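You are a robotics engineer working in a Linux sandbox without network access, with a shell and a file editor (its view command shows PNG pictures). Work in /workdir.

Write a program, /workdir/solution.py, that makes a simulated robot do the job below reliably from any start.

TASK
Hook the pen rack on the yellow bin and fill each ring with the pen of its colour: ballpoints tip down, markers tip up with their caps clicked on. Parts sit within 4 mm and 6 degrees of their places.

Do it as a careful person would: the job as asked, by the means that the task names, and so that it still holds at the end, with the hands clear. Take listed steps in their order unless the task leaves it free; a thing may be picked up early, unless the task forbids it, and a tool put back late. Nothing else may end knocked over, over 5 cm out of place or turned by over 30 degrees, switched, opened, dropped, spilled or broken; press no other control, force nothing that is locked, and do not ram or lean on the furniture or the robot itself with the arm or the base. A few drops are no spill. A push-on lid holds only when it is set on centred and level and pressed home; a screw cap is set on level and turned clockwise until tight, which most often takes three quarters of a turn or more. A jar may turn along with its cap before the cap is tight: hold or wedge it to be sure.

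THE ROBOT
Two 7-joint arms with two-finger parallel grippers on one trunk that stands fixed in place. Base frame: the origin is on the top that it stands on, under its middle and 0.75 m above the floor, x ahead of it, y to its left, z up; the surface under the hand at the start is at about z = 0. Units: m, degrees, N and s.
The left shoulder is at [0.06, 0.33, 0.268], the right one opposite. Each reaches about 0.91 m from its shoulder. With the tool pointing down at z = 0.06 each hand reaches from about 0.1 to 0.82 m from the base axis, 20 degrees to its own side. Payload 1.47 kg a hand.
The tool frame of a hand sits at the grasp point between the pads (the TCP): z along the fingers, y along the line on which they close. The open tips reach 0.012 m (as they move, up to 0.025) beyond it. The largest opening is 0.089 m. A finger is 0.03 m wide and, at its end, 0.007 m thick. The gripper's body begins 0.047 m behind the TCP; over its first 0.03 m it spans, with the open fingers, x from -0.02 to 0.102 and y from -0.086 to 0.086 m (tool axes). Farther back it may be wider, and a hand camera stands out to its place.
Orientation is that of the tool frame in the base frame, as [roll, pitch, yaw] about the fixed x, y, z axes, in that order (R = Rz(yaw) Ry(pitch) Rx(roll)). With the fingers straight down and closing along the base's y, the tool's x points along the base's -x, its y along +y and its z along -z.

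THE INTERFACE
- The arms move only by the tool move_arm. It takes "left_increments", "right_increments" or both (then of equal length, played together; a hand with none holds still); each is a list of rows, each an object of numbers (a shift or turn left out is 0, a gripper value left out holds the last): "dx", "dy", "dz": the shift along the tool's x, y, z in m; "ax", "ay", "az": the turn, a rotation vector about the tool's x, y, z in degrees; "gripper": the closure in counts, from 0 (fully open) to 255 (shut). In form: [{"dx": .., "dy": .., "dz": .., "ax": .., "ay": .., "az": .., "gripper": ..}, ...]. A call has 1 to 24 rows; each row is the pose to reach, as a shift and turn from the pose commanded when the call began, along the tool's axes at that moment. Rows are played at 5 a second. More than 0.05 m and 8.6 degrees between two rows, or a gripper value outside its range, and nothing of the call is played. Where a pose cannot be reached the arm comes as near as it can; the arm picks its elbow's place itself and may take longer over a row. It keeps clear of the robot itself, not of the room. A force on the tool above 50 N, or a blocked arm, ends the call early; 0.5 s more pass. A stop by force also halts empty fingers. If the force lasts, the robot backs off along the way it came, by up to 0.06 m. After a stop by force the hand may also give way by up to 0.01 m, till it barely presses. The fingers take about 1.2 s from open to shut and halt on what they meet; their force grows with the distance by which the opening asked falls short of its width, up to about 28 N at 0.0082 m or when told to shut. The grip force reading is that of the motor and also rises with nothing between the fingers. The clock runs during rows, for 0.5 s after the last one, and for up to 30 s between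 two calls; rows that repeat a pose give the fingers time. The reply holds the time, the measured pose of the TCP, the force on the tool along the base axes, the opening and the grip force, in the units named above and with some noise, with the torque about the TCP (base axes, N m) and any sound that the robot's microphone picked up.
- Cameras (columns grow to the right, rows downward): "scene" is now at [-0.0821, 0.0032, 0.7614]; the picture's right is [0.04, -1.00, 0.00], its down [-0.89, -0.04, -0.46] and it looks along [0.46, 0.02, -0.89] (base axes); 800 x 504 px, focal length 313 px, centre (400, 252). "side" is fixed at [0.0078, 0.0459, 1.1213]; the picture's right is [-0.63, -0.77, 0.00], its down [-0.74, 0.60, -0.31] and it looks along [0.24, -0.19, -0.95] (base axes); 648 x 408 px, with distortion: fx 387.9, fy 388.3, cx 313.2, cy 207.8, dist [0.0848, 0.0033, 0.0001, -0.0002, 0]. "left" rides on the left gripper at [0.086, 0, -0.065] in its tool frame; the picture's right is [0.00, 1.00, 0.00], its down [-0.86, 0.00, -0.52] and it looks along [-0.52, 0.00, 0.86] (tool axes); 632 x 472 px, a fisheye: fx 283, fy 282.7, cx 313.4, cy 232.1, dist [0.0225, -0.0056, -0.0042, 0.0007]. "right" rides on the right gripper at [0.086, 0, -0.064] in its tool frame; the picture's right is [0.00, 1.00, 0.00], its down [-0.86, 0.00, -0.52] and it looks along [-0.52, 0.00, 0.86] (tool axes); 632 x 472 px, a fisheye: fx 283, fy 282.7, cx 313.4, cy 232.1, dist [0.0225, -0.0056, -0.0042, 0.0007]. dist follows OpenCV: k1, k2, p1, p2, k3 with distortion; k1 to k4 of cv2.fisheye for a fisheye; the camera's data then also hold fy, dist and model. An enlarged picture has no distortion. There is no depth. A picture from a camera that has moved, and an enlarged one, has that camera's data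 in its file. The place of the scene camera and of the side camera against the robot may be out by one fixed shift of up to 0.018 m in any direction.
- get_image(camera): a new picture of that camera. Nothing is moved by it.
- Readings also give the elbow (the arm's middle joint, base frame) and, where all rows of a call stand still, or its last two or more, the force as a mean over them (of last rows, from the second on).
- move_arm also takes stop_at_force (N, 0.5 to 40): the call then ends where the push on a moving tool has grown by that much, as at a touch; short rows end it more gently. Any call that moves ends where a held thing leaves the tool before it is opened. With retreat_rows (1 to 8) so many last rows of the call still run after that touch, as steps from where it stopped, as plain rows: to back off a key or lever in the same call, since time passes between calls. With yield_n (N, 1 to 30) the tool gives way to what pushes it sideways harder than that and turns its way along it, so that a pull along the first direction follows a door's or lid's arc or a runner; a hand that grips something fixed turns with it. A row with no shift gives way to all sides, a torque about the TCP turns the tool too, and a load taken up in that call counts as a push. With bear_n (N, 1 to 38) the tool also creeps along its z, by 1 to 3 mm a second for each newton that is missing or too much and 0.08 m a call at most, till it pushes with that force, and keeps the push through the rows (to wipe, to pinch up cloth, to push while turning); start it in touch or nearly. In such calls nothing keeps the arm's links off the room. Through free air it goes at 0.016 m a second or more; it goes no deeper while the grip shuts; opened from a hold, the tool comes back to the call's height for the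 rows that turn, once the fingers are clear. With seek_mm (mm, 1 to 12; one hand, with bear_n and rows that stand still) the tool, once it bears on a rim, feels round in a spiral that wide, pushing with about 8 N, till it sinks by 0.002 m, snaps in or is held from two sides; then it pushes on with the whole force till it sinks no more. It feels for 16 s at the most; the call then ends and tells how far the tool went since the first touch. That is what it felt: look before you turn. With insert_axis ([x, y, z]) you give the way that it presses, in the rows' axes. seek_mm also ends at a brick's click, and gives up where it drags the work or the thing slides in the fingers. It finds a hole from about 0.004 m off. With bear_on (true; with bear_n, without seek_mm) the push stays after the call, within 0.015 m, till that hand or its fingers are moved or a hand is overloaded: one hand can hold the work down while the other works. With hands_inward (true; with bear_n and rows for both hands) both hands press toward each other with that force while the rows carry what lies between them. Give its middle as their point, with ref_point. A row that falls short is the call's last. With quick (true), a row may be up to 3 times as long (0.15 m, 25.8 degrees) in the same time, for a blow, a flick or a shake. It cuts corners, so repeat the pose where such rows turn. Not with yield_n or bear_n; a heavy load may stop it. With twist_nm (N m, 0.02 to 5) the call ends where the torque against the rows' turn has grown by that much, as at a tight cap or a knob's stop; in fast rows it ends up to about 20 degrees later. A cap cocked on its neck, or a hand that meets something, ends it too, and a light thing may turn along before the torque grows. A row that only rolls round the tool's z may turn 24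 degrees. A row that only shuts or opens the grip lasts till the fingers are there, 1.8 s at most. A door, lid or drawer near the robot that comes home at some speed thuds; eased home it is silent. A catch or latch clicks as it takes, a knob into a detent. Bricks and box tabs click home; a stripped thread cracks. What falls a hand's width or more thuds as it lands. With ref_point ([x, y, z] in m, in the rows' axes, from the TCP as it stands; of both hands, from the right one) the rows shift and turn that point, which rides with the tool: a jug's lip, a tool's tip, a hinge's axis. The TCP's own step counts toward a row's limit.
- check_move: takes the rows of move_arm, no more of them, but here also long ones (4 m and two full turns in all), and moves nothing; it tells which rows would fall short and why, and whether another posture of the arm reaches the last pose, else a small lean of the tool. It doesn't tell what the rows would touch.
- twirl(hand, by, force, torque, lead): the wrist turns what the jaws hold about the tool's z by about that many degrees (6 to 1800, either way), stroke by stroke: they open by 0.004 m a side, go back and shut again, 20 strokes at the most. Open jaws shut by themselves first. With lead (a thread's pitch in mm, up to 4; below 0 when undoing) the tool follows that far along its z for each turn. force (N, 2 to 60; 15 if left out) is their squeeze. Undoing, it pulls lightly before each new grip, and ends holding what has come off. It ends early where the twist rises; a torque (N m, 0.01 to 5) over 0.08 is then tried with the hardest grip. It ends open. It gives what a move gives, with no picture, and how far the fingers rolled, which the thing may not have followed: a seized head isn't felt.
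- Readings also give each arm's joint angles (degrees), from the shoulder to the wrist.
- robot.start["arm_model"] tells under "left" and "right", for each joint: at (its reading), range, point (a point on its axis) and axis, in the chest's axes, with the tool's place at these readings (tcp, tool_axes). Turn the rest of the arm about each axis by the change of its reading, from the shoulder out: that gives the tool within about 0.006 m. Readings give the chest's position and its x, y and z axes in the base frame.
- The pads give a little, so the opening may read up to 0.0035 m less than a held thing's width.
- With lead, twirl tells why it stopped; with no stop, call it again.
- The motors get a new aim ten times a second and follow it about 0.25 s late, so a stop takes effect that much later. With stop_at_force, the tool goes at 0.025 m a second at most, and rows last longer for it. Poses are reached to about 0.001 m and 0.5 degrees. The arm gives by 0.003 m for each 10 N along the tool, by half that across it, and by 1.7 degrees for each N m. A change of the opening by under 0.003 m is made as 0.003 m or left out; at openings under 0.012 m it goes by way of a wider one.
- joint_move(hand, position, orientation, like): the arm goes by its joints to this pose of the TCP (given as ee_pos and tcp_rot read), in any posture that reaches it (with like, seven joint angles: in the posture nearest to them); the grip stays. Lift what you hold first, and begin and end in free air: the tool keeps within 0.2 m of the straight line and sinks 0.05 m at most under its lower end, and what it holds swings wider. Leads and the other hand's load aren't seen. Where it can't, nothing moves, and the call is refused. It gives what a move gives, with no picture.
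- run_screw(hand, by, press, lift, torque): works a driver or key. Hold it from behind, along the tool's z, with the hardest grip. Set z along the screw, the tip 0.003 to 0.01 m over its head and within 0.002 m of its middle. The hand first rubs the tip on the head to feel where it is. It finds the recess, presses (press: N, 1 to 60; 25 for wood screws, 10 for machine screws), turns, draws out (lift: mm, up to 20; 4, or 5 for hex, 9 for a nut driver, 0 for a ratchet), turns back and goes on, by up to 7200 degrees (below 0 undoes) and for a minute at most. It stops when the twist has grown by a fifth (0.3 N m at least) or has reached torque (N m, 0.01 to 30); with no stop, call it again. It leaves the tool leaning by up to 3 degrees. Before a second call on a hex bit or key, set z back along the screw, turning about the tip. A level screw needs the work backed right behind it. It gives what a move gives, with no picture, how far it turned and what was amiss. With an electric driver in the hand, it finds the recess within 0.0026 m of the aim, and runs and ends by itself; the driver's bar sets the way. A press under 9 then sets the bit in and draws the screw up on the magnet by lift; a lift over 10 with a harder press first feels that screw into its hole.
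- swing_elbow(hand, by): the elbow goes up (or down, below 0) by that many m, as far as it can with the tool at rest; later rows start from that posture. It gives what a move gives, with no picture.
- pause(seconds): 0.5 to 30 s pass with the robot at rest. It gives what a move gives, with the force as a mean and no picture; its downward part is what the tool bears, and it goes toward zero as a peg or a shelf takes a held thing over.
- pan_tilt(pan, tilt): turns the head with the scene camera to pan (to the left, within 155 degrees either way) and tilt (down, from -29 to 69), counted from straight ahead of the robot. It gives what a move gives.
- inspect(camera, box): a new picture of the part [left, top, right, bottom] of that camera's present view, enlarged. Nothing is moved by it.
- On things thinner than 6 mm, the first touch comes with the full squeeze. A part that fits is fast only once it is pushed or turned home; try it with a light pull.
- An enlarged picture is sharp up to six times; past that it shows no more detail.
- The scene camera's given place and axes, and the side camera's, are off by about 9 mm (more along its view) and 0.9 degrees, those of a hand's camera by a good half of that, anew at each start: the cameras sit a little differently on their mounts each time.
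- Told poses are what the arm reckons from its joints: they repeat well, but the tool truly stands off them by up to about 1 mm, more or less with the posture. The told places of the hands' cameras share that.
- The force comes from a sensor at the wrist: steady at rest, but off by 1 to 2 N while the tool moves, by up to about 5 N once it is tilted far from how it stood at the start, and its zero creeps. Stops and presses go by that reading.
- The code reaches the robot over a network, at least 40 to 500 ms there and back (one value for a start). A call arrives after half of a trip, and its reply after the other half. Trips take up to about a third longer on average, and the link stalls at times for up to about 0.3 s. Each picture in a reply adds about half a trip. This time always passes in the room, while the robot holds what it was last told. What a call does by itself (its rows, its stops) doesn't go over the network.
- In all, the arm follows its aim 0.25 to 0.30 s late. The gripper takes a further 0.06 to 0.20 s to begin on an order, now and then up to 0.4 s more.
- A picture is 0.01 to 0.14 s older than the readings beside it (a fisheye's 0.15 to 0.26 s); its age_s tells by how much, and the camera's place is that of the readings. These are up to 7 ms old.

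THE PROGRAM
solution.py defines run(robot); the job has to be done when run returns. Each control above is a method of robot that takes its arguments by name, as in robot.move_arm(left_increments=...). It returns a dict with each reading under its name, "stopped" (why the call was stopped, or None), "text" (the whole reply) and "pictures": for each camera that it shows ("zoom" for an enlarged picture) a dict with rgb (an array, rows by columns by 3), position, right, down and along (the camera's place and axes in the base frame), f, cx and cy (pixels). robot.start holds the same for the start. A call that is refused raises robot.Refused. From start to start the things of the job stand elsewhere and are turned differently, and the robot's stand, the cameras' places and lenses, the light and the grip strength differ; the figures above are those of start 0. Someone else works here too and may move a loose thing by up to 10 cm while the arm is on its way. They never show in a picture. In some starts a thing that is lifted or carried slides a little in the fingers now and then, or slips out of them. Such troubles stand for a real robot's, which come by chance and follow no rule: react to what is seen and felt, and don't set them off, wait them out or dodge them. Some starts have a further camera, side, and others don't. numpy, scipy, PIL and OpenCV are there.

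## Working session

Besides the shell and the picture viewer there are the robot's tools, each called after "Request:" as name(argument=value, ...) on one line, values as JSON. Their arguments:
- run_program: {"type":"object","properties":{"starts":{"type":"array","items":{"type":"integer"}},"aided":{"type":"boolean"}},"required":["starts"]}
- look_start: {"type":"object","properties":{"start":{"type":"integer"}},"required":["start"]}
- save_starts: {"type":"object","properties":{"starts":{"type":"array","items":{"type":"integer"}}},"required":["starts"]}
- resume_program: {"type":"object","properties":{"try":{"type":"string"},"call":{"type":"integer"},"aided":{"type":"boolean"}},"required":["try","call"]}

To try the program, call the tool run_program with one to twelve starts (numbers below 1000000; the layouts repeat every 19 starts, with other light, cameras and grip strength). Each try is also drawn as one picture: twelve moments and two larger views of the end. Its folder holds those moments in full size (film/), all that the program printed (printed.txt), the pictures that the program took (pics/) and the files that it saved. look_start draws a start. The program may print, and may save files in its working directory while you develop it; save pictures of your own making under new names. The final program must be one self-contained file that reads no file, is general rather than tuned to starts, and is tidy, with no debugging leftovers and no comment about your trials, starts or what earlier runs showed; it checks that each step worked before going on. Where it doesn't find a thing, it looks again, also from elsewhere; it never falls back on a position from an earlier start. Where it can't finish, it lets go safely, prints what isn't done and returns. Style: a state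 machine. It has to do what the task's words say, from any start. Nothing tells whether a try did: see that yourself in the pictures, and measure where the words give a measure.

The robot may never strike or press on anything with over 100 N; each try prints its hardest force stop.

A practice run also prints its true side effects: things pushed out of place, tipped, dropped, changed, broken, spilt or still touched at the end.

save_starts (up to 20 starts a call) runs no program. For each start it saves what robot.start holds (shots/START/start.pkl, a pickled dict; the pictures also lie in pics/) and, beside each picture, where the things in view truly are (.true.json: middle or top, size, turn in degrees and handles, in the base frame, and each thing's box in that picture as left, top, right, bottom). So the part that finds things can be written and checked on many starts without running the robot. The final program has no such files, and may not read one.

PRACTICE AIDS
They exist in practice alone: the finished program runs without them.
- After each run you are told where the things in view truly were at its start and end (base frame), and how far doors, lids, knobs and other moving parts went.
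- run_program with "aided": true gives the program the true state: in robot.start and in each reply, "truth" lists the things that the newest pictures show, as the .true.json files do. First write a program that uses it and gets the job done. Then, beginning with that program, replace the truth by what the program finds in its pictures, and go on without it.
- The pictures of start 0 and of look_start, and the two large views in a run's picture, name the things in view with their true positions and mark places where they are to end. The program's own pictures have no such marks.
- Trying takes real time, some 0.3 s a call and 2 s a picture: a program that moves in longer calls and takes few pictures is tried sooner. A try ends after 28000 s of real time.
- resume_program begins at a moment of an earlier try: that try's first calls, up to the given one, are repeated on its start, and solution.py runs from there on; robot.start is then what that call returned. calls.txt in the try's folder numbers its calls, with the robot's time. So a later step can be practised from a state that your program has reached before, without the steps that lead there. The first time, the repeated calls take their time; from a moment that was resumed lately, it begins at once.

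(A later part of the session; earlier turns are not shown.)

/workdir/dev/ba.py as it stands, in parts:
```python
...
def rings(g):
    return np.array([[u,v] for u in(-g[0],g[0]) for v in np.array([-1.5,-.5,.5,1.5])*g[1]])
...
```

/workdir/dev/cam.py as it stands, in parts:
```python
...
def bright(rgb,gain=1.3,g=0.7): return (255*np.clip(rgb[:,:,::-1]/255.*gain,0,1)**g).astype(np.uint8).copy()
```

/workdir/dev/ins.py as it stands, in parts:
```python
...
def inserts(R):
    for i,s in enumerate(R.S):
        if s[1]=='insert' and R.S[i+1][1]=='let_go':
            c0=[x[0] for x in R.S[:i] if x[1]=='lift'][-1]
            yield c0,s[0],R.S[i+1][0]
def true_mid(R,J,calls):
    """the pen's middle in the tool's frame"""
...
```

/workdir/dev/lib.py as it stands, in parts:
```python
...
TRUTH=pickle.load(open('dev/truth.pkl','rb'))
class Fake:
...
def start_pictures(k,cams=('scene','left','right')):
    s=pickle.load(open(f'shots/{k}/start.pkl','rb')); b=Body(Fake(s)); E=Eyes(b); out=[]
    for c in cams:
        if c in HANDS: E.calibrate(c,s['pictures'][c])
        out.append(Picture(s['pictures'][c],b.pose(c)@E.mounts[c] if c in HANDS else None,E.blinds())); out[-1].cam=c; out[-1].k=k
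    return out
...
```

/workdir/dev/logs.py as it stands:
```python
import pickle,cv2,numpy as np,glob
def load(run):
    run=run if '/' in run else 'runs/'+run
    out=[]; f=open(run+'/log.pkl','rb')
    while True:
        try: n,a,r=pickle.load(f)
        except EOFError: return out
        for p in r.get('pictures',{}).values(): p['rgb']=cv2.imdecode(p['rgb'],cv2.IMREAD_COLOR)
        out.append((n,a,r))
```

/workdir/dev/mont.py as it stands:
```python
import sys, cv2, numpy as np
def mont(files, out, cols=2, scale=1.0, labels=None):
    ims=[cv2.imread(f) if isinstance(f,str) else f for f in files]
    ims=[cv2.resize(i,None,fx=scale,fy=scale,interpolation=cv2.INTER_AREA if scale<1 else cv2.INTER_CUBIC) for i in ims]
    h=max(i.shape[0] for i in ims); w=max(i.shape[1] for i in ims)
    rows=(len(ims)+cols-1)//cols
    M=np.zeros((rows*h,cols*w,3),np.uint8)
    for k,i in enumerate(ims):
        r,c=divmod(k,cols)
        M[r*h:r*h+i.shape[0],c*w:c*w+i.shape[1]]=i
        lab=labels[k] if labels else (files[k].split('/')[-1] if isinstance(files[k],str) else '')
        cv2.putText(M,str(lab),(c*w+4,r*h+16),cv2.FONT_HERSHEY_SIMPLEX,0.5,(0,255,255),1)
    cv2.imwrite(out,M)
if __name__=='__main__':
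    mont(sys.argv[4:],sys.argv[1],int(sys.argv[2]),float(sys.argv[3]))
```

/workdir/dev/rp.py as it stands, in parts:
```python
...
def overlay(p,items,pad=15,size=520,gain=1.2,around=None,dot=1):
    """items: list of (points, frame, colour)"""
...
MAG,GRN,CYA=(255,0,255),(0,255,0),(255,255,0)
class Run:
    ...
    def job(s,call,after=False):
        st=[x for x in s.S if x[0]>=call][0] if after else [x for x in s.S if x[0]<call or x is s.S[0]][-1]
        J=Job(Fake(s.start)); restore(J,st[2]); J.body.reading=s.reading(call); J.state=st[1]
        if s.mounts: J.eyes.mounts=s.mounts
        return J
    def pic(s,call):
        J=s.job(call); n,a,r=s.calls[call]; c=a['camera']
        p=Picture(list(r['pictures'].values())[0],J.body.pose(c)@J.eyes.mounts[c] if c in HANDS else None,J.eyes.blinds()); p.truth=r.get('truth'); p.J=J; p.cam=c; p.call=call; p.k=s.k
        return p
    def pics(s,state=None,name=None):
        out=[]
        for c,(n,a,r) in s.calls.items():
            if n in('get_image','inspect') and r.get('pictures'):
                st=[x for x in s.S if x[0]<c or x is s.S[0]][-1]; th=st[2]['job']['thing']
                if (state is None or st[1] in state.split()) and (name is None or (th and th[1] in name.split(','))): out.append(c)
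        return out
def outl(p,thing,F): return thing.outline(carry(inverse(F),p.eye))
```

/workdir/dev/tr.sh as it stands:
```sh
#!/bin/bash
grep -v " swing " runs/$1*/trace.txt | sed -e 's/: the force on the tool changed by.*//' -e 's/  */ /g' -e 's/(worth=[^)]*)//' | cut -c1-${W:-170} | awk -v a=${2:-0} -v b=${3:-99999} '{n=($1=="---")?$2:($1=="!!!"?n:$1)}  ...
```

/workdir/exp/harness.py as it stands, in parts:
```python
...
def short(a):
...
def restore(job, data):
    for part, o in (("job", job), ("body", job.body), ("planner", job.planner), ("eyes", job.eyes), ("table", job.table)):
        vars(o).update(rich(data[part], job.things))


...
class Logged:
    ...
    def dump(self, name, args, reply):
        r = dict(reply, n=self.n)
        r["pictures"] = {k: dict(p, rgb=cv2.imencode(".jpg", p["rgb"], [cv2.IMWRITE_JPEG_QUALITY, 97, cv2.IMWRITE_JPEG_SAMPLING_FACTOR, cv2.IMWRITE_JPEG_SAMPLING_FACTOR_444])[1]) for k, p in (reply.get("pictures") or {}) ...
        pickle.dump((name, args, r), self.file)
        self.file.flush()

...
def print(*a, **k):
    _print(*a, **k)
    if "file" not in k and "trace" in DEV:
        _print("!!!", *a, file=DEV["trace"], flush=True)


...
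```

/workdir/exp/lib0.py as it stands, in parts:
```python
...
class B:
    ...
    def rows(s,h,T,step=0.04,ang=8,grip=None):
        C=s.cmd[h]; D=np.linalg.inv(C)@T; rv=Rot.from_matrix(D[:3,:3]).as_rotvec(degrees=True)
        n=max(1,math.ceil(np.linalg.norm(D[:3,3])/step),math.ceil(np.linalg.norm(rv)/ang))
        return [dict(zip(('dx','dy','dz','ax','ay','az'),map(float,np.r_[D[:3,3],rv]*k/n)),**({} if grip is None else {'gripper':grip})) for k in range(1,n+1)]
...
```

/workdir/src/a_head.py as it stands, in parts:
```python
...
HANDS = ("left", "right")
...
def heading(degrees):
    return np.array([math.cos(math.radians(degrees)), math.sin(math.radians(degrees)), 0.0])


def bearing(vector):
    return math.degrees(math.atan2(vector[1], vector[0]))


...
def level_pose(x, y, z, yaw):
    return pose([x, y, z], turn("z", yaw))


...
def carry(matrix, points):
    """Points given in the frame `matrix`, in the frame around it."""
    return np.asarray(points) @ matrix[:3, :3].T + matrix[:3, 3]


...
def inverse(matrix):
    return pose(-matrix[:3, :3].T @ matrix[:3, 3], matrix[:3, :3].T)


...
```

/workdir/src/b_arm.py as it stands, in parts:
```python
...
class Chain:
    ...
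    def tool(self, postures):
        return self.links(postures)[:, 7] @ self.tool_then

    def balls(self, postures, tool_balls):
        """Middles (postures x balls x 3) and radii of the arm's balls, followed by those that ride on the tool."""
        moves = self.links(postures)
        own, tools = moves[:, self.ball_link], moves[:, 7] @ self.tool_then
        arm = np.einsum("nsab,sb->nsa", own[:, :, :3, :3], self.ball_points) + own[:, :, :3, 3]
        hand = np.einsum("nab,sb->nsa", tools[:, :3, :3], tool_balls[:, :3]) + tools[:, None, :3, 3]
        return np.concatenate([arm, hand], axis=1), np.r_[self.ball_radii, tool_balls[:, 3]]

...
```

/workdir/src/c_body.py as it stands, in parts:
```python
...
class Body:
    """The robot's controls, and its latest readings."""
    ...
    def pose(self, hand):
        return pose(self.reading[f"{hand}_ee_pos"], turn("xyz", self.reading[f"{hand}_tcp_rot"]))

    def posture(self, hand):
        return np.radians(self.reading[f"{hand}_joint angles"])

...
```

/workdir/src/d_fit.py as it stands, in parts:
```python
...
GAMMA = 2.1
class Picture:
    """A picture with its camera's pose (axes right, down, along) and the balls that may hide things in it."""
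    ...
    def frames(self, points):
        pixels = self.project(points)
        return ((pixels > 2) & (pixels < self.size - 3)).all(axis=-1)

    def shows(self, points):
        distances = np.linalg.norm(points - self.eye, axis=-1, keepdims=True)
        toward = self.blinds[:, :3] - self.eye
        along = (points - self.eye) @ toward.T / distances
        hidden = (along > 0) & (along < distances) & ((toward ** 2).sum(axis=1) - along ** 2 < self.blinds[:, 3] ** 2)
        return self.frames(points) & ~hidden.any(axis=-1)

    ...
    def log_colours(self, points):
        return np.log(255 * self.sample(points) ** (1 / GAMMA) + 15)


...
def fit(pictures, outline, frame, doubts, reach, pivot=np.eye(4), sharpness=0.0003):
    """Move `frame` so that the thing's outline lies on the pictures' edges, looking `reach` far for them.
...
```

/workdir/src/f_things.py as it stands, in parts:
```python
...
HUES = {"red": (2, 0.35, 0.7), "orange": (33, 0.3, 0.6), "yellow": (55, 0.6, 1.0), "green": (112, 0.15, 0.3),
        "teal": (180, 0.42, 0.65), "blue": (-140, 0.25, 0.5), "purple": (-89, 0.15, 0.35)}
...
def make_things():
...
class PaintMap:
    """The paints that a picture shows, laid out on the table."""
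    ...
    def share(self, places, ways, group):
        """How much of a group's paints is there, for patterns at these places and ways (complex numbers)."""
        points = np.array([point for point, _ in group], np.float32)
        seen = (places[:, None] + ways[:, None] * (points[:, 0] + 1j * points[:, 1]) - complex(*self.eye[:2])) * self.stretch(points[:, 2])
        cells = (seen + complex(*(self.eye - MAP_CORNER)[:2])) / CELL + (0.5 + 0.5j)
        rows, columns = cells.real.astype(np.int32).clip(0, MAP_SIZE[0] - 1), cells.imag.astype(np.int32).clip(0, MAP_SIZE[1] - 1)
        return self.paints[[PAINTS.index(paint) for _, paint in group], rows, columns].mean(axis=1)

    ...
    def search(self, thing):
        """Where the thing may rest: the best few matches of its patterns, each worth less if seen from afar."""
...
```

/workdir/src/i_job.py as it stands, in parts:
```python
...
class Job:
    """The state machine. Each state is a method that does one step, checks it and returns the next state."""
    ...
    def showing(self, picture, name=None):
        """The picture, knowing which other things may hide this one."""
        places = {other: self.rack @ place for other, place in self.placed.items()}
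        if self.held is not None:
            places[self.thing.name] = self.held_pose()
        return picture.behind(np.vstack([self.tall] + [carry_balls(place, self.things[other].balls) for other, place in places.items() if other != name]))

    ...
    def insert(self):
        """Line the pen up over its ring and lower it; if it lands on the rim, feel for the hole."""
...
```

```bash
cd /workdir; cat > dev/hold.py <<'E'
import sys; sys.path.insert(0,'dev')
from ins import *
def cases(names):
    for name in names:
        R=Run(name)
        for c0,c1,c2 in inserts(R):
            down=[c for c in range(c1,c2+1) if 'stop_at_force' in R.calls[c][1]][-1]
            cs=[c for c in range(c1,down) if R.calls[c][0]=='inspect']
            J=R.job(cs[0]); M=true_mid(R,J,range(c1,down)); 
            yield R,cs,M.mean(0)
if __name__=='__main__':
  ims=[]
  for R,cs,mid in cases(sys.argv[1:]):
    p=R.pic(cs[0]); J=p.J; tool=J.body.pose(J.hand); pads=inverse(J.held)@pose([0,0,0.018])
    F,found=fit([J.showing(p,J.thing.name)],J.thing.outline,tool@J.held,(0.002,0.0005,0.002,0,3,0.4),0.008,pads)
    D=inverse(tool@J.held)@F; m=carry(inverse(J.held),mid)-J.thing.middle
    print(R.name,cs[0],J.thing.name.ljust(7),'true',np.round(m*1000,1),'fit mid',np.round((carry(D,J.thing.middle)-J.thing.middle)*1000,1),'tip',np.round(D[:3,3]*1000,1),'rv',np.round(Rotation.from_matrix(D[:3,:3]).as_rotvec(degrees=True),1),round(found,2))
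    ims.append(overlay(p,[(outl(p,J.thing,tool@J.held),tool@J.held,GRN),(outl(p,J.thing,F),F,MAG)],size=700,pad=30))
  pickle.dump(ims,open('/tmp/ims.pkl','wb'))
E
timeout 500 python3 -W ignore dev/hold.py 027_start7 027_start8 030_start4 030_start9; python3 - <<'E'
import sys; sys.path.insert(0,'dev')
from rp import *
I=pickle.load(open('/tmp/ims.pkl','rb')); print([i.shape for i in I[:9]])
H=[cv2.copyMakeBorder(I[k],0,700-I[k].shape[0],0,2,0) for k in (7,8,10,11,13,19)]
cv2.imwrite('dev/m.png',np.hstack(H)[...,::-1])
E
```

```text
027_start7 75 black   true [-4.6  0.2  0. ] fit mid [-1.4 -0.1 -1. ] tip [-1.4  0.1 -1.4] rv [ 0.  -0.3 -0.1] 0.83
027_start7 111 teal    true [-3.3 -0.2  0.1] fit mid [-0.1 -0.1 -0.8] tip [-0.1 -0.5 -1.1] rv [ 0.1 -0.3  0.3] 0.89
027_start7 143 orange  true [-1.3  0.1 -0.5] fit mid [-1.2 -0.2 -0.7] tip [-1.2 -0.2 -0.5] rv [0.  0.2 0.1] 0.84
027_start7 173 purple  true [-1.1  0.  -0.5] fit mid [-1.4 -0.2 -1.1] tip [-1.4 -0.2 -0.9] rv [0.  0.2 0. ] 0.76
027_start7 257 red     true [-6.6 -1.5 -0.2] fit mid [-0.4 -0.   1.9] tip [-0.4 -0.1  0.4] rv [ 0.  -1.2  0.1] 0.74
027_start7 288 white   true [-4.6 -1.5 -0.2] fit mid [1.3 0.  0.1] tip [1.3 0.1 0.1] rv [-0.  0. -0.] 0.82
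027_start7 318 blue    true [-5.3 -1.4 -0.4] fit mid [0.7 0.1 0.2] tip [0.7 0.  0.2] rv [ 0. -0.  0.] 0.72
027_start8 78 black   true [-6.5 -0.1 -0.3] fit mid [-3.4  0.2 -1.1] tip [-3.4  0.2 -1.3] rv [ 0.  -0.2  0. ] 0.86
027_start8 117 teal    true [-3.6 -0.1 -3. ] fit mid [-0.2  0.  -2.9] tip [-0.2 -0.1 -3.3] rv [ 0.  -0.3  0.1] 0.78
027_start8 149 orange  true [ 0.  -0.1 -0.7] fit mid [ 4.9  0.4 -2.4] tip [ 5.  -0.4  0.7] rv [0.  2.6 0.6] 0.61
027_start8 179 purple  true [ 1.4 -0.3 -3.1] fit mid [ 1.6 -0.1 -2.7] tip [ 1.7 -0.3 -6.8] rv [ 0.  -3.4  0.2] 0.7
027_start8 262 red     true [-6.9 -1.  -0.1] fit mid [-0.9  0.1  0.3] tip [-0.9  0.4 -0.3] rv [-0.  -0.5 -0.2] 0.7
027_start8 365 blue    true [-7.4 -1.2 -0.8] fit mid [-1.2  0.1 -0.3] tip [-1.2  0.3  0.6] rv [-0.   0.7 -0.2] 0.7
027_start8 416 clear   true [-6.9 -1.5 -0.7] fit mid [-1.   0.  -0.3] tip [-1.   0.1 -0.2] rv [-0.   0.1 -0.1] 0.8
030_start4 57 black   true [-4.6 -0.  -0.4] fit mid [-1.9  0.1 -1.8] tip [-1.9  0.3 -1.6] rv [ 0.   0.1 -0.2] 0.83
030_start4 103 teal    true [-3.9 -0.   0.1] fit mid [-0.1 -0.2 -0.2] tip [-0.  -0.3 -1.1] rv [ 0.  -0.7  0.1] 0.79
030_start4 133 orange  true [1.  0.2 1. ] fit mid [ 0.4 -0.2 -0.2] tip [ 0.4 -0.6  0.1] rv [-0.   0.3  0.3] 0.66
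030_start4 226 purple  true [-1.  -0.4 -0.1] fit mid [-1.5 -0.2 -0.8] tip [-1.5 -0.3 -0.9] rv [ 0.  -0.2  0.1] 0.79
030_start4 363 red     true [-5.5 -1.5  0.1] fit mid [0.6 0.  2.2] tip [ 0.6 -0.   0.6] rv [ 0.  -1.3  0. ] 0.73
030_start4 394 white   true [-4.3 -1.4 -0. ] fit mid [ 2.1 -0.1  0.8] tip [ 2.1 -0.2  0.4] rv [ 0.  -0.3  0.1] 0.82
030_start4 425 blue    true [-6.5 -1.5  0. ] fit mid [0.2 0.1 1.9] tip [0.2 0.1 2.2] rv [-0.   0.3 -0.1] 0.72
030_start4 456 clear   true [-5.4 -1.6 -0.1] fit mid [ 0.2 -0.2 -0.9] tip [ 0.2 -0.2  0.1] rv [-0.   0.8 -0. ] 0.78
030_start9 67 black   true [-4.2 -0.2 -0.4] fit mid [-2.  -0.2 -1.6] tip [-2.  -0.4 -1.2] rv [0.  0.3 0.2] 0.74
030_start9 128 teal    true [-3.9 -0.1 -0.1] fit mid [-0.  -0.1 -0.6] tip [-0.  -0.4 -0.7] rv [-0.  -0.1  0.2] 0.74
030_start9 158 orange  true [ 2.2 -0.1  0. ] fit mid [ 1.6 -0.2 -0.9] tip [ 1.6 -0.4 -0.7] rv [0.  0.2 0.2] 0.78
030_start9 188 purple  true [ 2.2 -0.2 -0.3] fit mid [ 2.2 -0.2 -1.2] tip [ 2.2 -0.4 -0.7] rv [0.  0.4 0.2] 0.73
[(700, 207, 3), (700, 247, 3), (700, 285, 3), (700, 285, 3), (700, 197, 3), (700, 212, 3), (700, 241, 3), (700, 219, 3), (700, 223, 3)]
```

View /workdir/dev/m.png

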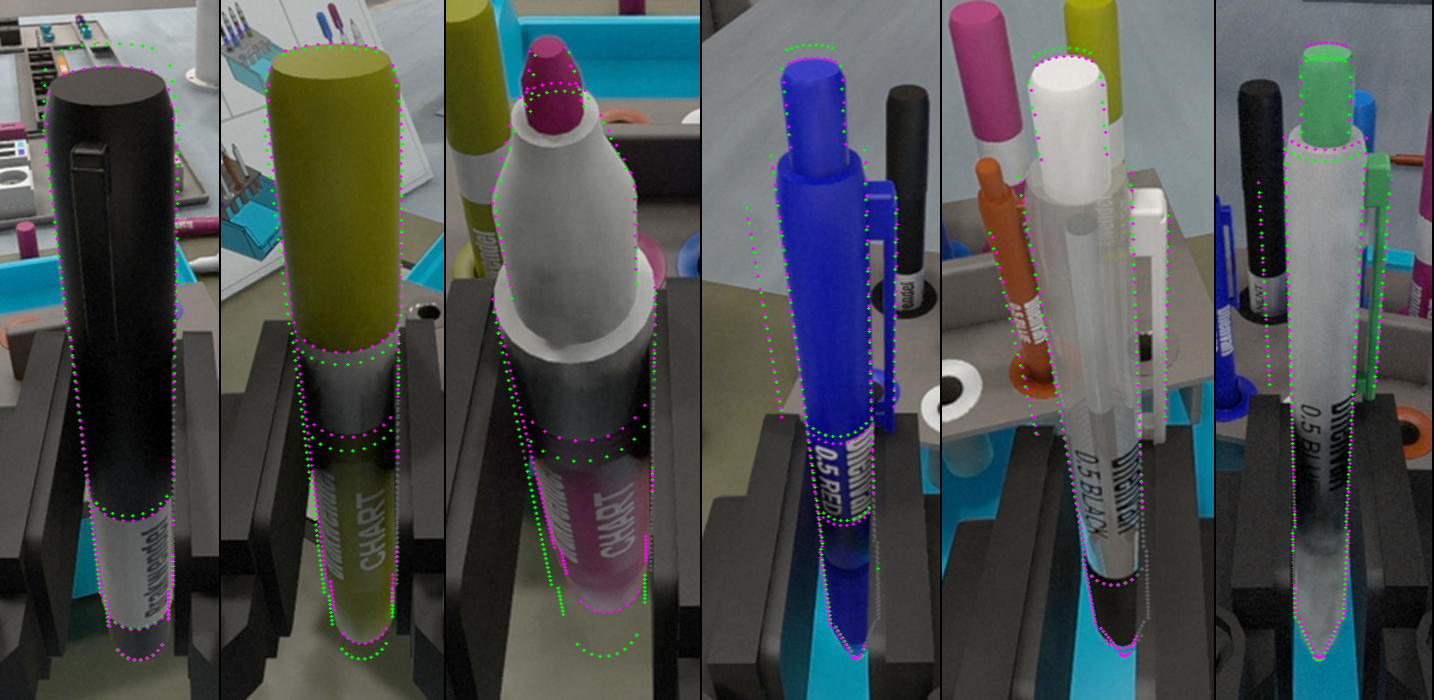

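```bash
cd /workdir; W=170 dev/tr.sh 030_start4 147 156 | grep -v "find\|choose"; W=170 dev/tr.sh 030_start4 200 212 | grep -v "find\|choose"; W=170 dev/tr.sh 030_start4 267 330 | grep -v "find\|choose\|approach"| sed 's/(np.float64(\([0-9.]\{4\}\)[0-9]*)/(\1/'; timeout 100 python3 -W ignore - <<'E'
import sys; sys.path.insert(0,'dev')
from rp import *
R=Run('030_start4'); last=None
for c,(n,a,r) in R.calls.items():
    for t in r.get('truth') or []:
        if t['name']=='marker cap' and t['centre'][0]>0.48 and -0.23<t['centre'][1]<0 and t['centre'][2]<0.05:
            k=(t['centre'],t['tilt'])
            if k!=last: print(c,n,k); last=k
cs=[c for c in R.pics('examine') if c in range(149,154) or c in range(268,273) or c in range(278,283)]+[c for c in R.pics('press') if 320<=c<=323]; print(cs)
mont([cv2.resize(bright(R.pic(c).data['rgb'],1.2,0.8),None,fx=0.6,fy=0.6) for c in cs],'dev/m.png',4)
E
```

```text
 147 rack <[406.9 -77.6 114. ] rv[ -0. -0. -94.6] yaw-94.6> 0.8571 0.7536
 147 check <[ 0. -0.7 -0.6] rv[ 0. -0.2 0.4] yaw0.4> 0.8426
--- 147 t=269 real=450 approach purple left
 147 sighting <[ 187.6 -291.7 8.5] rv[0. 0. 4.] yaw4.0> 0.6793 (np.float64(1.7649287447107294), 'left', 12)
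--- 149 t=277 real=460 examine purple left
 151 look at [ 0. -0.4 0. ]
--- 156 t=292 real=481 approach purple right
 156 sighting <[ 468.7 -536.6 8.5] rv[ 0. 0. 164.] yaw164.0> 0.6498 (np.float64(2.7431324657465828), 'right', 22)
--- 200 t=380 real=603 approach purple right
 200 sighting <[ 268.3 -277.3 8.5] rv[ -0. -0. -168.] yaw-168.0> 0.4012 (np.float64(13.98541804229988), 'right', 'relay')
--- 203 t=389 real=612 examine purple right
 207 rest <[ 266.8 -289.8 8.5] rv[ -0. -0. -177.7] yaw-177.7> 0.3354 <[ 127.2 -319.5 8.5] rv[ 0. 0. 17.5] yaw17.5> 0.2795
 207 match 0.5810
--- 207 t=393 real=622 approach purple right
 207 sighting <[ 189.6 -283.8 8.5] rv[0. 0. 0.] yaw0.0> 1.0402 (np.float64(2.4701591119790822), 'right', 22)
--- 208 t=396 real=626 examine purple right
 212 rest <[ 188.9 -285.9 8.5] rv[0. 0. 0.7] yaw0.7> 0.8634 <[ 313.2 -284. 8.5] rv[ -0. -0. -179.] yaw-179.0> 0.5652
 212 match 1.0000
 212 grip (kind=22 opening=0.0310 cost=0.9111) <[90.1 -1.6 22.4] rv[-172.8 -1.2 33.6] yaw1.6>
--- 212 t=400 real=635 grasp purple right
 267 rack <[408. -77. 114.] rv[ -0. -0. -94.3] yaw-94.3> 0.8552 0.9119
 267 check <[-1.3 -0.2 -0.1] rv[ 0. -0.1 -0.6] yaw-0.6> 0.9833
 267 sighting <[ 520.7 -190. 0. ] rv[ 0. -90. 0.] yaw0.0> 1.0323 (0.53, 'right', 0)
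--- 268 t=492 real=779 examine purple cap right
 272 rest <[ 539.8 -190. 0. ] rv[106.7 -34.7 106.7] yaw144.0> 0.4500
 272 match 1.0000
 272 sighting <[ 392.7 -516.6 0. ] rv[-12.6 -89.4 -12.6] yaw-16.0> 0.8666 (0.44, 'right', 0)
--- 273 t=499 real=792 examine purple cap right
 277 rest <[ 421.7 -520.9 0. ] rv[116.4 -20.5 116.4] yaw160.0> 0.5167
 277 match 0.8333
 277 look at [ 0.8 -0.2 0. ]
 277 sighting <[ 525.3 -192. 0. ] rv[106.7 -34.7 106.7] yaw144.0> 1.0328 (0.55, 'right', 0)
--- 278 t=509 real=808 examine purple cap right
 282 rest <[ 522.4 -187.4 0. ] rv[ 25.1 -87.4 25.1] yaw32.0> 0.6500
 282 match 1.0000
 282 grip (kind=0 opening=0.0315 cost=0.0000) <[47. 0. 0.] rv[ 100.8 -41.8 -100.8] yaw-90.0>
--- 282 t=513 real=818 grasp purple cap right
!!! purple cap: it is not in the fingers
--- 285 t=520 real=824 recover purple cap right
--- 287 t=525 real=828 relocate purple cap right
 292 rack <[408.1 -76. 114. ] rv[ -0. -0. -94.1] yaw-94.1> 0.6997 1.0000
 292 sighting <[ 522.4 -187.4 0. ] rv[ 25.1 -87.4 25.1] yaw32.0> 1.0000 (2.19, 'right', 12)
--- 293 t=537 real=847 examine purple cap right
 297 rest <[ 542.1 -192.9 0. ] rv[ 12.6 -89.4 12.6] yaw16.0> 0.4500
 297 match 1.0000
 297 sighting <[ 387.7 -530.6 0. ] rv[-96.2 -46.9 -96.2] yaw-128.0> 0.6497 (1.99, 'right', 12)
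--- 298 t=547 real=864 examine purple cap right
 302 rest <[ 398. -514.4 0. ] rv[-25.1 -87.4 -25.1] yaw-32.0> 0.5167
 302 match 0.8333
 302 sighting <[ 430.4 -525.6 0. ] rv[-31.3 -86. -31.3] yaw-40.0> 0.8604 (2.02, 'right', -12)
--- 303 t=554 real=876 examine purple cap right
 307 rest <[ 422.4 -522.9 0. ] rv[111.6 -27.8 111.6] yaw152.0> 0.4167
 307 match 0.8333
 307 sighting <[ 541.1 -195.5 0. ] rv[ 12.6 -89.4 12.6] yaw16.0> 1.0317 (2.36, 'right', 12)
--- 308 t=564 real=891 examine purple cap right
 312 rest <[ 504.2 -182.8 8.7] rv[ 0. 0. -12.6] yaw-12.6> 0.9333 <[ 544.4 -192.2 8.7] rv[ 0. 0. 166.6] yaw166.6> 0.7833
 312 match 1.0000
 312 grip (kind=12 opening=0.0315 cost=0.8785) <[29.9 -3.6 22.6] rv[-170.1 -1.4 17.9] yaw1.9>
--- 312 t=568 real=899 grasp purple cap right
 315 stopped stopped in row 6 (right hand)
 315 touch -0.0004
--- 317 t=580 real=911 lift purple cap right
--- 318 t=582 real=916 bring purple cap right
 318 deliveries [(cost=0.5568 hand=right choice=256.8614) (cost=1.0004 hand=right choice=256.8614)]
--- 320 t=587 real=926 press purple cap right
 323 rack <[419.1 -54. 114. ] rv[ -0. -0. -94.] yaw-94.0> 0.1608 0.0000
--- 323 t=590 real=933 relocate purple cap right
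 329 rack <[407.6 -78.2 114. ] rv[ -0. -0. -94.] yaw-94.0> 0.7197 0.9242
--- 329 t=598 real=952 bring purple cap right
 329 deliveries [(cost=0.3933 hand=right choice=257.0034) (cost=0.8937 hand=right choice=257.0034) (cost=1.0325 hand=right choice=257.0034)]
0 start ([0.488, -0.186, 0.021], 0)
99 get_image ([0.525, -0.188, 0.008], 90)
[151, 270, 272, 280, 282, 323]
```

View /workdir/dev/m.png

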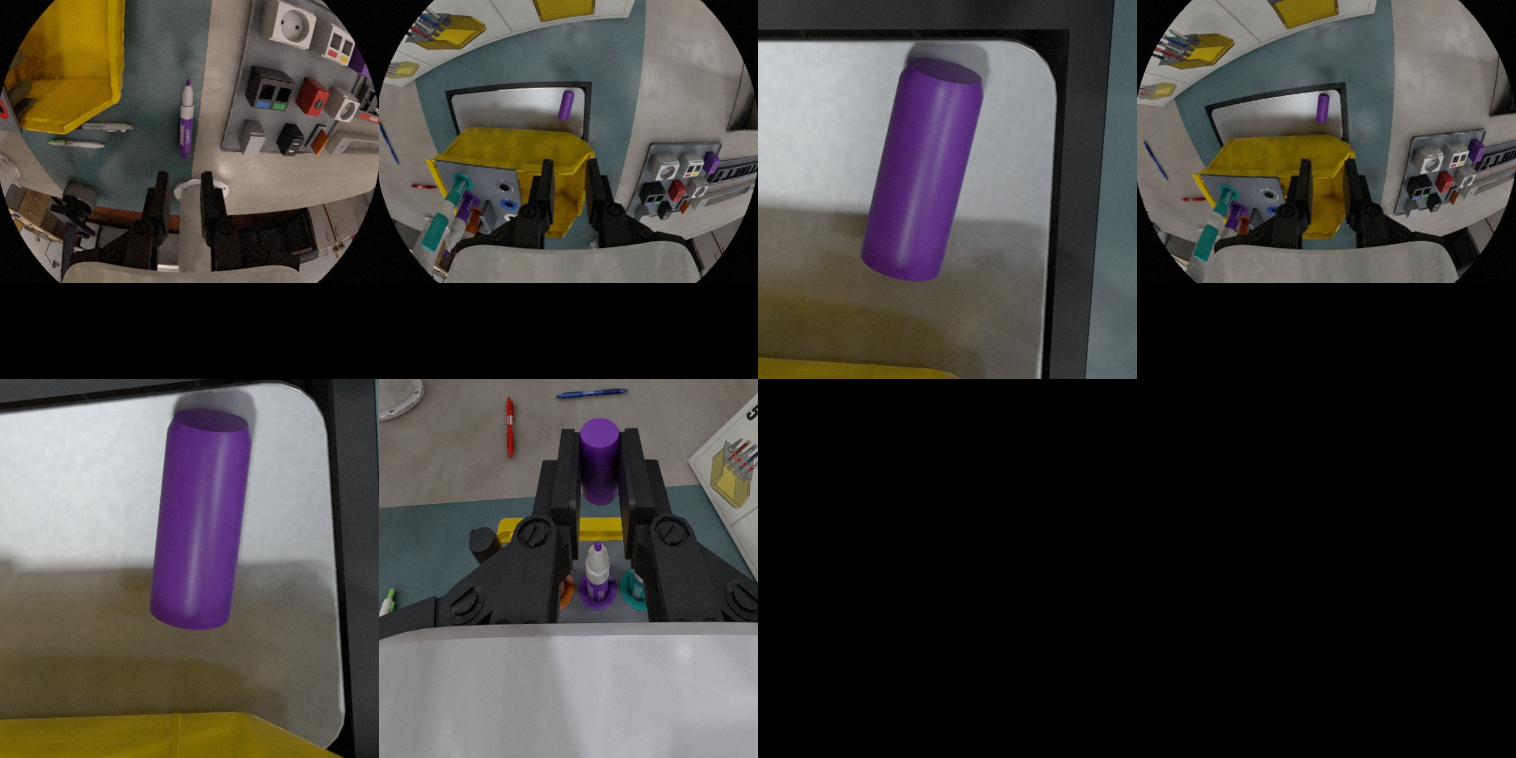

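```bash
cd /workdir; timeout 100 python3 -W ignore - <<'E'
import sys; sys.path.insert(0,'dev')
from rp import *
R=Run('030_start4'); p=R.pic(151); J=p.J; th=J.things['purple']
q=J.showing(p); M=PaintMap(q); print([(round(s.match,2),short(s.pose)) for s in M.search(th)])
M0=PaintMap(Picture(p.data,p.frame)); print([(round(s.match,2),short(s.pose)) for s in M0.search(th)])
F=level_pose(0.1889,-0.2859,0.0085,0.7); pts=carry(F,[(x,0,0) for x in np.arange(0,0.14,0.01)])
print(p.shows(pts).astype(int), q.shows(pts).astype(int))
c=p.log_colours(pts[None])[0]; warm, leafy = c[:,0]-(c[:,1]+c[:,2])/2,(c[:,1]-c[:,2])*.866
print(np.round(np.degrees(np.arctan2(leafy,warm))),np.round(np.hypot(warm,leafy),2))
pat=th.patterns[0]; pl=np.array([complex(.1889,-.2859)]); w=np.array([np.exp(1j*np.radians(.7))])
print([M.share(pl,w,g) for g in pat.wanted],[M.share(pl,w,g) for g in pat.unwanted])
cv2.imwrite('dev/m.png',cv2.resize(p.data['rgb'][110:290,270:360,::-1],None,fx=4,fy=4,interpolation=cv2.INTER_CUBIC))
E
```

```text
[(np.float64(0.44), '<[ 390.4 -544.2    8.5] rv[ 0.  0. 64.] yaw64.0>'), (np.float64(0.46), '<[ 403.8 -519.2    8.5] rv[  -0.   -0. -116.] yaw-116.0>')]
[(np.float64(0.44), '<[ 390.4 -544.2    8.5] rv[ 0.  0. 64.] yaw64.0>'), (np.float64(0.46), '<[ 403.8 -519.2    8.5] rv[  -0.   -0. -116.] yaw-116.0>')]
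[1 1 1 1 1 1 1 1 1 1 1 1 1 1 1] [1 1 1 1 1 1 1 1 1 1 1 1 1 1 1]
[ -72.  -70.  -71.  -71.  -70.  -69.  -72.  -73.   22.   20.   20.   25.   23.  -71. -179.] [0.64 0.64 0.68 0.66 0.64 0.5  0.71 0.7  0.13 0.14 0.14 0.13 0.15 0.83 0.04]
[array([0.0516], dtype=float32), array([1.], dtype=float32)] [array([0.], dtype=float32), array([0.], dtype=float32), array([0.], dtype=float32)]
```

```bash
cd /workdir; cat > dev/wb.py <<'E'
import sys; sys.path.insert(0,'dev')
from rp import *
def wl(c): return np.array([c[...,0]-(c[...,1]+c[...,2])/2,(c[...,1]-c[...,2])*.866])
for name in sys.argv[1:]:
    R=Run(name); out={}
    for c,(n,a,r) in R.calls.items():
        if n=='get_image' and a['camera'] in HANDS:
            rgb=r['pictures'][a['camera']]['rgb'].astype(float)
            b=np.median(rgb[440:465,250:380].reshape(-1,3),axis=0); g=np.median(np.log(rgb[40:300,120:500].reshape(-1,3)+15),axis=0)
            out.setdefault(a['camera'],[]).append([*wl(np.log(b+15)),b.mean()/100,*wl(g)])
    for k,v in out.items(): print(R.name,k,len(v),np.round(np.median(v,0),3),np.round(np.std(v,0),3))
E
timeout 300 python3 -W ignore dev/wb.py 025_start1 027_start7 027_start8 028_start3 030_start4 030_start9; ls dev; sed -n 1,60p dev/lib.py
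```

```text
025_start1 right 21 [0.056 0.055 0.587 0.011 0.038] [0.25  0.299 0.209 0.129 0.041]
025_start1 left 14 [0.028 0.04  0.573 0.045 0.056] [0.189 0.081 0.248 0.093 0.043]
027_start7 right 15 [-0.104 -0.051  0.773 -0.018  0.019] [0.029 0.026 0.129 0.108 0.04 ]
027_start7 left 4 [-0.063  0.013  0.673 -0.225 -0.012] [0.065 0.058 0.11  0.05  0.018]
027_start8 left 28 [-0.056 -0.02   0.587 -0.056  0.041] [0.07  0.037 0.217 0.105 0.058]
028_start3 right 10 [-0.009  0.     0.752  0.074  0.072] [0.101 0.051 0.148 0.085 0.059]
030_start4 right 36 [0.039 0.018 0.748 0.051 0.033] [0.024 0.024 0.178 0.093 0.046]
030_start4 left 5 [0.171 0.093 0.543 0.134 0.099] [0.038 0.018 0.159 0.074 0.085]
030_start9 right 75 [-0.036 -0.007  0.83   0.039  0.038] [0.044 0.037 0.243 0.117 0.05 ]
030_start9 left 6 [0.027 0.04  0.813 0.012 0.063] [0.073 0.037 0.229 0.085 0.025]
ba.py
ba2.py
binx.py
build.py
build.sh
cal006.pkl
cam.py
diag.py
diag2.py
ed.py
ev.py
f1.txt
f2.txt
feas.py
fing.pkl
fing.py
fing2.py
fing3.py
fing4.py
fing5.py
hold.py
ins.py
kin0.py
lib.py
libx.py
logs.py
m.png
m1.png
m2.png
m3.png
mktruth.py
mont.py
ov.py
rp.py
swings.py
t1.py
t10.py
t11.py
t12.py
t2.py
t3.py
t4.py
t5.py
t6.py
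t7.py
t8.py
t9.py
tall.pkl
tall.py
tight.py
tr.sh
truth.pkl
v.py
wb.py
import sys,pickle,os; sys.path.insert(0,'dev')
exec(''.join(open(f).read() for f in sorted(__import__('glob').glob('src/*.py'))))
from cam import bright
from mont import mont
from logs import load
def trace(*a): pass
TRUTH=pickle.load(open('dev/truth.pkl','rb'))
class Fake:
    def __init__(s,start): s.start=start
def start_pictures(k,cams=('scene','left','right')):
    s=pickle.load(open(f'shots/{k}/start.pkl','rb')); b=Body(Fake(s)); E=Eyes(b); out=[]
    for c in cams:
        if c in HANDS: E.calibrate(c,s['pictures'][c])
        out.append(Picture(s['pictures'][c],b.pose(c)@E.mounts[c] if c in HANDS else None,E.blinds())); out[-1].cam=c; out[-1].k=k
    return out
def run_pictures(run):
    L=load(run); b=Body(Fake(L[0][2])); E=Eyes(b); out=[]
    for h in HANDS: E.calibrate(h,L[0][2]['pictures'][h])
    for i,(n,a,r) in enumerate(L):
        if 'left_ee_pos' in r: b.reading=r
        if n in('get_image','inspect'):
            c=a['camera']; p=Picture(list(r['pictures'].values())[0],b.pose(c)@E.mounts[c] if c in HANDS else None,E.blinds())
            p.cam=c; p.k=int(run.split('start')[-1]); p.call=i; p.truth=r.get('truth'); p.reading=b.reading; p.tool=b.pose(c) if c in HANDS else None; out.append(p)
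    return out
def crop(p,F,xr,yr,res=0.0007,gain=1.3):
    x=np.arange(*xr,res); y=np.arange(*yr,res)[::-1]; X=np.stack(np.broadcast_arrays(x[None],y[:,None],0.),-1)
    return bright(255*p.sample(carry(F,X))**(1/GAMMA),gain,0.8)
```

```bash
cd /workdir; cat dev/mktruth.py | head -40; ls shots | wc -l; cat dev/t12.py | head -30; timeout 60 python3 - <<'E'
import sys; sys.path.insert(0,'dev')
from rp import *
print(list(TRUTH.keys())[:70]); print({k:short(v) for k,v in TRUTH[4].items()})
E
```

```text
import json,glob,os,pickle,numpy as np,sys
sys.path.insert(0,'dev'); from logs import load
T={}
def hd(a): return np.array([np.cos(np.radians(a)),np.sin(np.radians(a))])
for lay in range(19):
    lists=[json.load(open(f))['things'] for k in os.listdir('shots') if int(k)%19==lay for f in glob.glob(f'shots/{k}/pics/*.true.json')]
    seen={}
    for l in lists:
        for t in l: seen[(t['name'],tuple(t['centre']))]=t
    b=[t for t in seen.values() if t['name']=='parts bin']
    if not b: b=[dict(centre=[0.381,0.314,0.055],yaw=-89)]; print('no bin',lay)
    b=b[0]; c=np.array(b['centre'][:2]); D={'bin':(*c,b['yaw'])}
    def uv(t): d=np.array(t['centre'][:2])-c; return d@hd(b['yaw']),d@hd(b['yaw']+90)
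    def put(n,t,yaw,back): D[n]=(*(np.array(t['centre'][:2])-back*hd(yaw)),(yaw+180)%360-180)
    get=lambda n:[t for t in seen.values() if t['name']==n]
    for t in get('pen rack'): put('rack',t,t['yaw'],-0.01)
    for t in get('permanent marker'): put('black',t,t['yaw']-90,0.068)
    m=sorted(get('chart marker'),key=lambda t:uv(t)[0])
    for t in m:
        if uv(t)[0]<-0.1: put('teal',t,t['yaw'],0.068)
    for n,t in zip(('orange','purple'),[t for t in m if uv(t)[0]>-0.1]): put(n,t,t['yaw']+180,0.068)
    bp=get('ballpoint pen')
    for ns,l in((('red','blue'),[t for t in bp if uv(t)[0]<-0.2]),(('white','clear'),[t for t in bp if uv(t)[0]>=-0.2])):
        for n,t in zip(ns,sorted(l,key=lambda t:uv(t)[1])): put(n,t,t['yaw']-90,0.065)
    for l in lists:
        caps=[t for t in l if t['name']=='marker cap' and t['tilt']<10]
        if len(caps)==2: put('orange cap',caps[0],0,0); put('purple cap',caps[1],0,0)
    T[lay]=D; print(lay,len(D),np.round(D['bin'],3),sorted({'rack','black','teal','orange','purple','red','blue','white','clear','orange cap'}-set(D)))
pickle.dump(T,open('dev/truth.pkl','wb'))
59
import sys; sys.path.insert(0,'dev')
from lib import *
ims=[]
for r in('013_start5','013_start17','013_start100','013_start102'):
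    P=run_pictures(r); t=time.time(); X=tall_points(P[:4]); print(len(X),time.time()-t)
    p=P[4]; im=bright(p.data['rgb'],1.2,0.8)
    for q,g in zip(p.project(X),p.project(X*[1,1,0])): cv2.circle(im,tuple(q.astype(int)),1,(0,0,255),-1); cv2.circle(im,tuple(g.astype(int)),1,(0,255,0),-1)
    ims.append(im[:400,100:750])
mont(ims,'dev/m.png',2,1,['']*4)
L=pickle.load(open('runs/009_start1/log.pkl','rb'))
for l in L[:3]:
    p=l['pic']; s=l['read']; T=pose(s['left_ee_pos'],turn('xyz',s['left_tcp_rot']))@CAMERA_MOUNT
    print(l['tag'],l['cam'],{k:v for k,v in p.items() if k!='rgb'},p['rgb'].shape,np.round(T[:3,:3].T,3).tolist())
[0, 1, 2, 3, 4, 5, 6, 7, 8, 9, 10, 11, 12, 13, 14, 15, 16, 17, 18]
{'bin': '(np.float64(0.381), np.float64(-0.086), -89.0)', 'rack': '(np.float64(0.4434600950026045), np.float64(0.15791006524188367), 117.0)', 'black': '(np.float64(0.22211872407885389), np.float64(0.16902872340548641), -73.0)', 'teal': '(np.float64(0.20518676363773528), np.float64(0.3679896432706346), -91.0)', 'orange': '(np.float64(0.20225876052976133), np.float64(-0.24892659050684074), 5.0)', 'purple': '(np.float64(0.1890103567293654), np.float64(-0.28618676363773526), 1.0)', 'red': '(np.float64(0.313168240227615), np.float64(0.16780025786131608), 99.0)', 'blue': '(np.float64(0.5209109197590474), np.float64(0.31140183715579134), -177.0)', 'white': '(np.float64(0.20113440641842345), np.float64(-0.14299010018516545), 91.0)', 'clear': '(np.float64(0.23986559358157655), np.float64(-0.06400989981483457), -89.0)', 'orange cap': '(np.float64(0.474), np.float64(-0.267), 0)', 'purple cap': '(np.float64(0.488), np.float64(-0.186), 0)'}
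```

```bash
cd /workdir; cat > dev/hue.py <<'E'
import sys; sys.path.insert(0,'dev')
from rp import *
def wl(c): return np.stack([c[...,0]-(c[...,1]+c[...,2])/2,(c[...,1]-c[...,2])*.866],-1)
TH=make_things(); rows=[]
for k in sorted(map(int,os.listdir('shots'))):
    if k%19==2: continue
    s=pickle.load(open(f'shots/{k}/start.pkl','rb')); b=Body(Fake(s))
    for p in start_pictures(k):
        L=np.log(255*p.light**(1/GAMMA)+15)
        if p.cam in HANDS: ref=np.median(L[440:465,250:380].reshape(-1,3),axis=0)
        else:
            P=np.vstack([ch.balls(b.posture(h)[None],np.zeros((0,4)))[0][0][(ch.ball_link>=1)&(ch.ball_link<=5)] for h,ch in b.chains.items()]); P=P[p.frames(P)]
            ref=np.median(p.log_colours(P[None])[0],axis=0)
        grey=np.median(L[60:300,140:500].reshape(-1,3),axis=0)
        for n,paint,xs in(('purple','purple',(0.02,0.075)),('orange','orange',(0.02,0.075)),('teal','teal',(0.02,0.075)),('red','red',(0.01,0.06)),('blue','blue',(0.01,0.06)),('bin','yellow',None),('orange','white',(0.086,0.12))):
            if n not in TRUTH[k%19]: continue
            x,y,yaw=TRUTH[k%19][n]
            if n=='bin': pts=np.array([(a,c,0.1) for a in np.linspace(-.08,.06,9) for c in np.linspace(-.05,.05,9)]); F=level_pose(x,y,0,yaw)
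            else: pts=np.array([(a,c,0) for a in np.linspace(*xs,12) for c in np.linspace(-.016,.016,17)]); F=level_pose(x,y,TH[n].radius,yaw)
            X=carry(F,pts)
            if not p.shows(X).all(): continue
            C=p.log_colours(X[None])[0]; W=wl(C)
            if n=='bin': w=np.median(W,0); l=np.median(C.mean(1))
            else:
                W=W.reshape(12,17,2); C=C.reshape(12,17,3)
                sc=C.mean(2) if paint=='white' else (W-wl(ref))@heading(HUES[paint][0])[:2]
                j=sc.argmax(1); w=np.median(W[range(12),j],0); l=np.median(C[range(12),j].mean(1))
            rows.append((k,p.cam,paint,*w,*wl(ref),*wl(grey),l,ref.mean(),np.linalg.norm(X[0]-p.eye)))
pickle.dump(rows,open('dev/hue.pkl','wb'))
E
timeout 580 python3 -W ignore dev/hue.py; cat > dev/hue2.py <<'E'
import pickle,numpy as np
R=pickle.load(open('dev/hue.pkl','rb'))
for cams in (('left','right'),('scene',)):
  A=np.array([r[5:7] for r in R if r[1] in cams]); print(cams,'ref',A.mean(0).round(3),A.std(0).round(3))
  for paint in 'purple orange teal red blue yellow white'.split():
    A=np.array([r[3:] for r in R if r[2]==paint and r[1] in cams]); out=f'{paint:7}{len(A):4}'
    for W in (A[:,:2],A[:,:2]-A[:,2:4]):
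        h=np.degrees(np.arctan2(W[:,1],W[:,0])); m=np.degrees(np.arctan2(*W.mean(0)[::-1])); h=(h-m+180)%360-180+m; s=np.hypot(*W.T)
        out+=f' | hue {np.percentile(h,[0,5,50,95,100]).round()} sat {np.percentile(s,[5,50,95]).round(2)}'
    print(out)
E
python3 dev/hue2.py
```

```text
('left', 'right') ref [-0.032 -0.003] [0.076 0.038]
purple   46 | hue [-103.  -99.  -91.    5.   31.] sat [0.06 0.44 0.55] | hue [-123. -100.  -87.    2.   26.] sat [0.06 0.44 0.57]
orange   34 | hue [24. 25. 30. 34. 35.] sat [0.63 0.78 1.06] | hue [24. 24. 28. 34. 35.] sat [0.63 0.8  1.03]
teal     26 | hue [-187. -183. -180. -178. -178.] sat [0.63 0.88 1.12] | hue [175. 176. 180. 182. 183.] sat [0.67 0.86 1.05]
red      66 | hue [-0.  0.  2.  4.  6.] sat [1.11 1.29 1.43] | hue [-3.  0.  3.  5.  5.] sat [1.18 1.32 1.51]
blue    105 | hue [-153. -139. -134. -127. -122.] sat [0.4  0.65 0.87] | hue [-150. -137. -132. -125. -117.] sat [0.36 0.63 0.83]
yellow   96 | hue [51. 53. 54. 56. 58.] sat [1.65 1.98 2.21] | hue [50. 51. 54. 55. 57.] sat [1.67 2.   2.25]
white    80 | hue [-92. -19. 170. 215. 227.] sat [0.01 0.03 0.47] | hue [-140. -129.   32.  216.  218.] sat [0.   0.03 0.44]
('scene',) ref [-0.017 -0.015] [0.056 0.029]
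purple   46 | hue [-178. -158.  -93.  -38.   37.] sat [0.06 0.37 0.58] | hue [-169. -165.  -89.  -33.   25.] sat [0.07 0.35 0.58]
orange   52 | hue [ 19.  24.  29.  33. 193.] sat [0.34 0.68 0.93] | hue [ 22.  26.  29.  33. 173.] sat [0.34 0.69 0.94]
teal     52 | hue [ 77. 173. 180. 185. 186.] sat [0.19 0.72 0.94] | hue [ 69. 169. 179. 181. 183.] sat [0.19 0.69 0.92]
red      49 | hue [-3.  0.  3.  8. 21.] sat [0.33 1.12 1.29] | hue [-0.  2.  3. 12. 26.] sat [0.41 1.15 1.29]
blue     49 | hue [-137. -136. -132. -116.   37.] sat [0.2  0.6  0.81] | hue [-136. -135. -131.  -97.   41.] sat [0.14 0.58 0.74]
yellow   49 | hue [50. 52. 54. 56. 57.] sat [1.64 1.81 2.06] | hue [52. 53. 54. 55. 56.] sat [1.64 1.84 2.1 ]
white    51 | hue [-142.  -99.  107.  204.  215.] sat [0.01 0.05 0.39] | hue [-136.   18.   66.  182.  195.] sat [0.01 0.03 0.33]
```

```bash
cd /workdir; cat > dev/hue3.py <<'E'
import sys; sys.path.insert(0,'dev')
from rp import *
def wl(c): return np.stack([c[...,0]-(c[...,1]+c[...,2])/2,(c[...,1]-c[...,2])*.866],-1)
out={}
for name in sys.argv[1:]:
    R=Run(name)
    for s in R.S:
        if s[1]=='grasp' and s[0]-2 in R.calls and not (name=='030_start9' and s[0]>300):
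            try: J=R.job(s[0],after=True); J=Job(Fake(R.start)); restore(J,s[2]); p=R.pic(s[0]-2)
            except Exception as e: continue
            th=J.thing
            groups=th.stripes if th.name!='rack' else list(th.rings.values())
            for g in groups:
                if g[0][1] in HUES:
                    w=np.median(wl(p.log_colours(carry(J.rest,[q for q,_ in g])[None])[0]),0)
                    out.setdefault(g[0][1]+('R' if th.name=='rack' else 'C' if th.sort=='cap' else ''),[]).append((round(bearing(w)),round(float(np.hypot(*w)),1)))
for k,v in sorted(out.items()): print(k,' '.join(f'{a}/{b}' for a,b in sorted(v)))
E
timeout 500 python3 -W ignore dev/hue3.py 027_start7 027_start8 028_start3 028_start4 030_start4 030_start9; python3 - <<'E'
import pickle,numpy as np
R=pickle.load(open('dev/hue.pkl','rb'))
print(sorted((round(np.degrees(np.arctan2(r[4],r[3]))),round(r[5],2)) for r in R if r[2]=='purple' and r[1]!='scene' and np.hypot(*r[3:5])>0.3).__repr__().replace('np.float32','').replace('np.float64','')[:900])
E
```

```text
blue -144/1.1 -141/0.8 -140/0.7 -140/0.8 -139/0.8 -139/0.9 -138/0.7 -132/0.7
blueR -143/0.8 -143/0.8 -142/0.8 -142/1.0 -141/0.7 -140/0.7 -140/0.9 -138/0.7 -135/0.5 -134/0.5 -134/0.6 -134/0.6 -132/0.6
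green 98/0.6 102/0.6 103/0.5 104/0.5 104/0.5 105/0.5 105/0.5 105/0.5 107/0.5 108/0.5
orange 22/0.5 29/0.8 30/1.2 32/0.9
orangeC 34/1.3 37/1.3 40/1.4
orangeR 27/0.9 27/0.9 34/1.2 35/1.1 35/1.2 35/1.3 36/1.2 36/1.3 36/1.6 37/1.2 37/1.2 37/1.3 37/1.6
purple -100/0.6 -89/0.3 -88/0.4 -88/0.6
purpleC -93/0.7 -85/0.5 -85/0.7 -84/0.8 -83/0.5
purpleR -89/0.8 -87/0.7 -86/0.7 -86/0.8 -85/0.8 -83/0.6 -83/0.6 -82/0.6 -82/0.7 -72/0.6 -72/0.6 -72/0.8 -72/0.8
red -1/1.1 1/1.1 1/1.1 2/0.8 2/1.1 2/1.2 3/1.1 3/1.2
redR 1/1.0 1/1.0 1/1.1 1/1.1 2/0.9 2/1.0 2/1.0 3/1.4 4/0.9 4/0.9 4/1.4 5/1.0 7/1.0
teal -179/1.0 -179/1.3 -178/1.4 -177/1.2 176/0.9 178/1.3 179/0.8 179/0.9 179/0.9 180/1.0
tealR -180/0.8 -180/0.8 -180/1.3 -179/1.2 -179/1.3 -178/1.2 176/1.0 177/1.0 177/1.0 178/1.2 179/0.7 180/1.1 180/1.1
[(-103, (-0.09)), (-100, (-0.01)), (-99, (-0.16)), (-99, (-0.11)), (-97, (0.06)), (-96, (-0.19)), (-96, (-0.07)), (-96, (-0.04)), (-95, (-0.02)), (-95, (0.05)), (-94, (-0.05)), (-93, (-0.01)), (-92, (-0.07)), (-92, (-0.06)), (-92, (-0.03)), (-92, (-0.03)), (-92, (-0.02)), (-92, (0.0)), (-92, (0.02)), (-91, (-0.07)), (-90, (-0.0)), (-89, (-0.02)), (-89, (0.03)), (-88, (0.06)), (-87, (-0.1)), (-87, (-0.02)), (-87, (0.01)), (-87, (0.03)), (-86, (0.01)), (-83, (-0.0)), (-83, (0.05)), (-82, (0.05)), (-81, (-0.0)), (-79, (-0.11)), (-74, (0.01)), (-73, (0.02)), (-58, (0.22))]
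```

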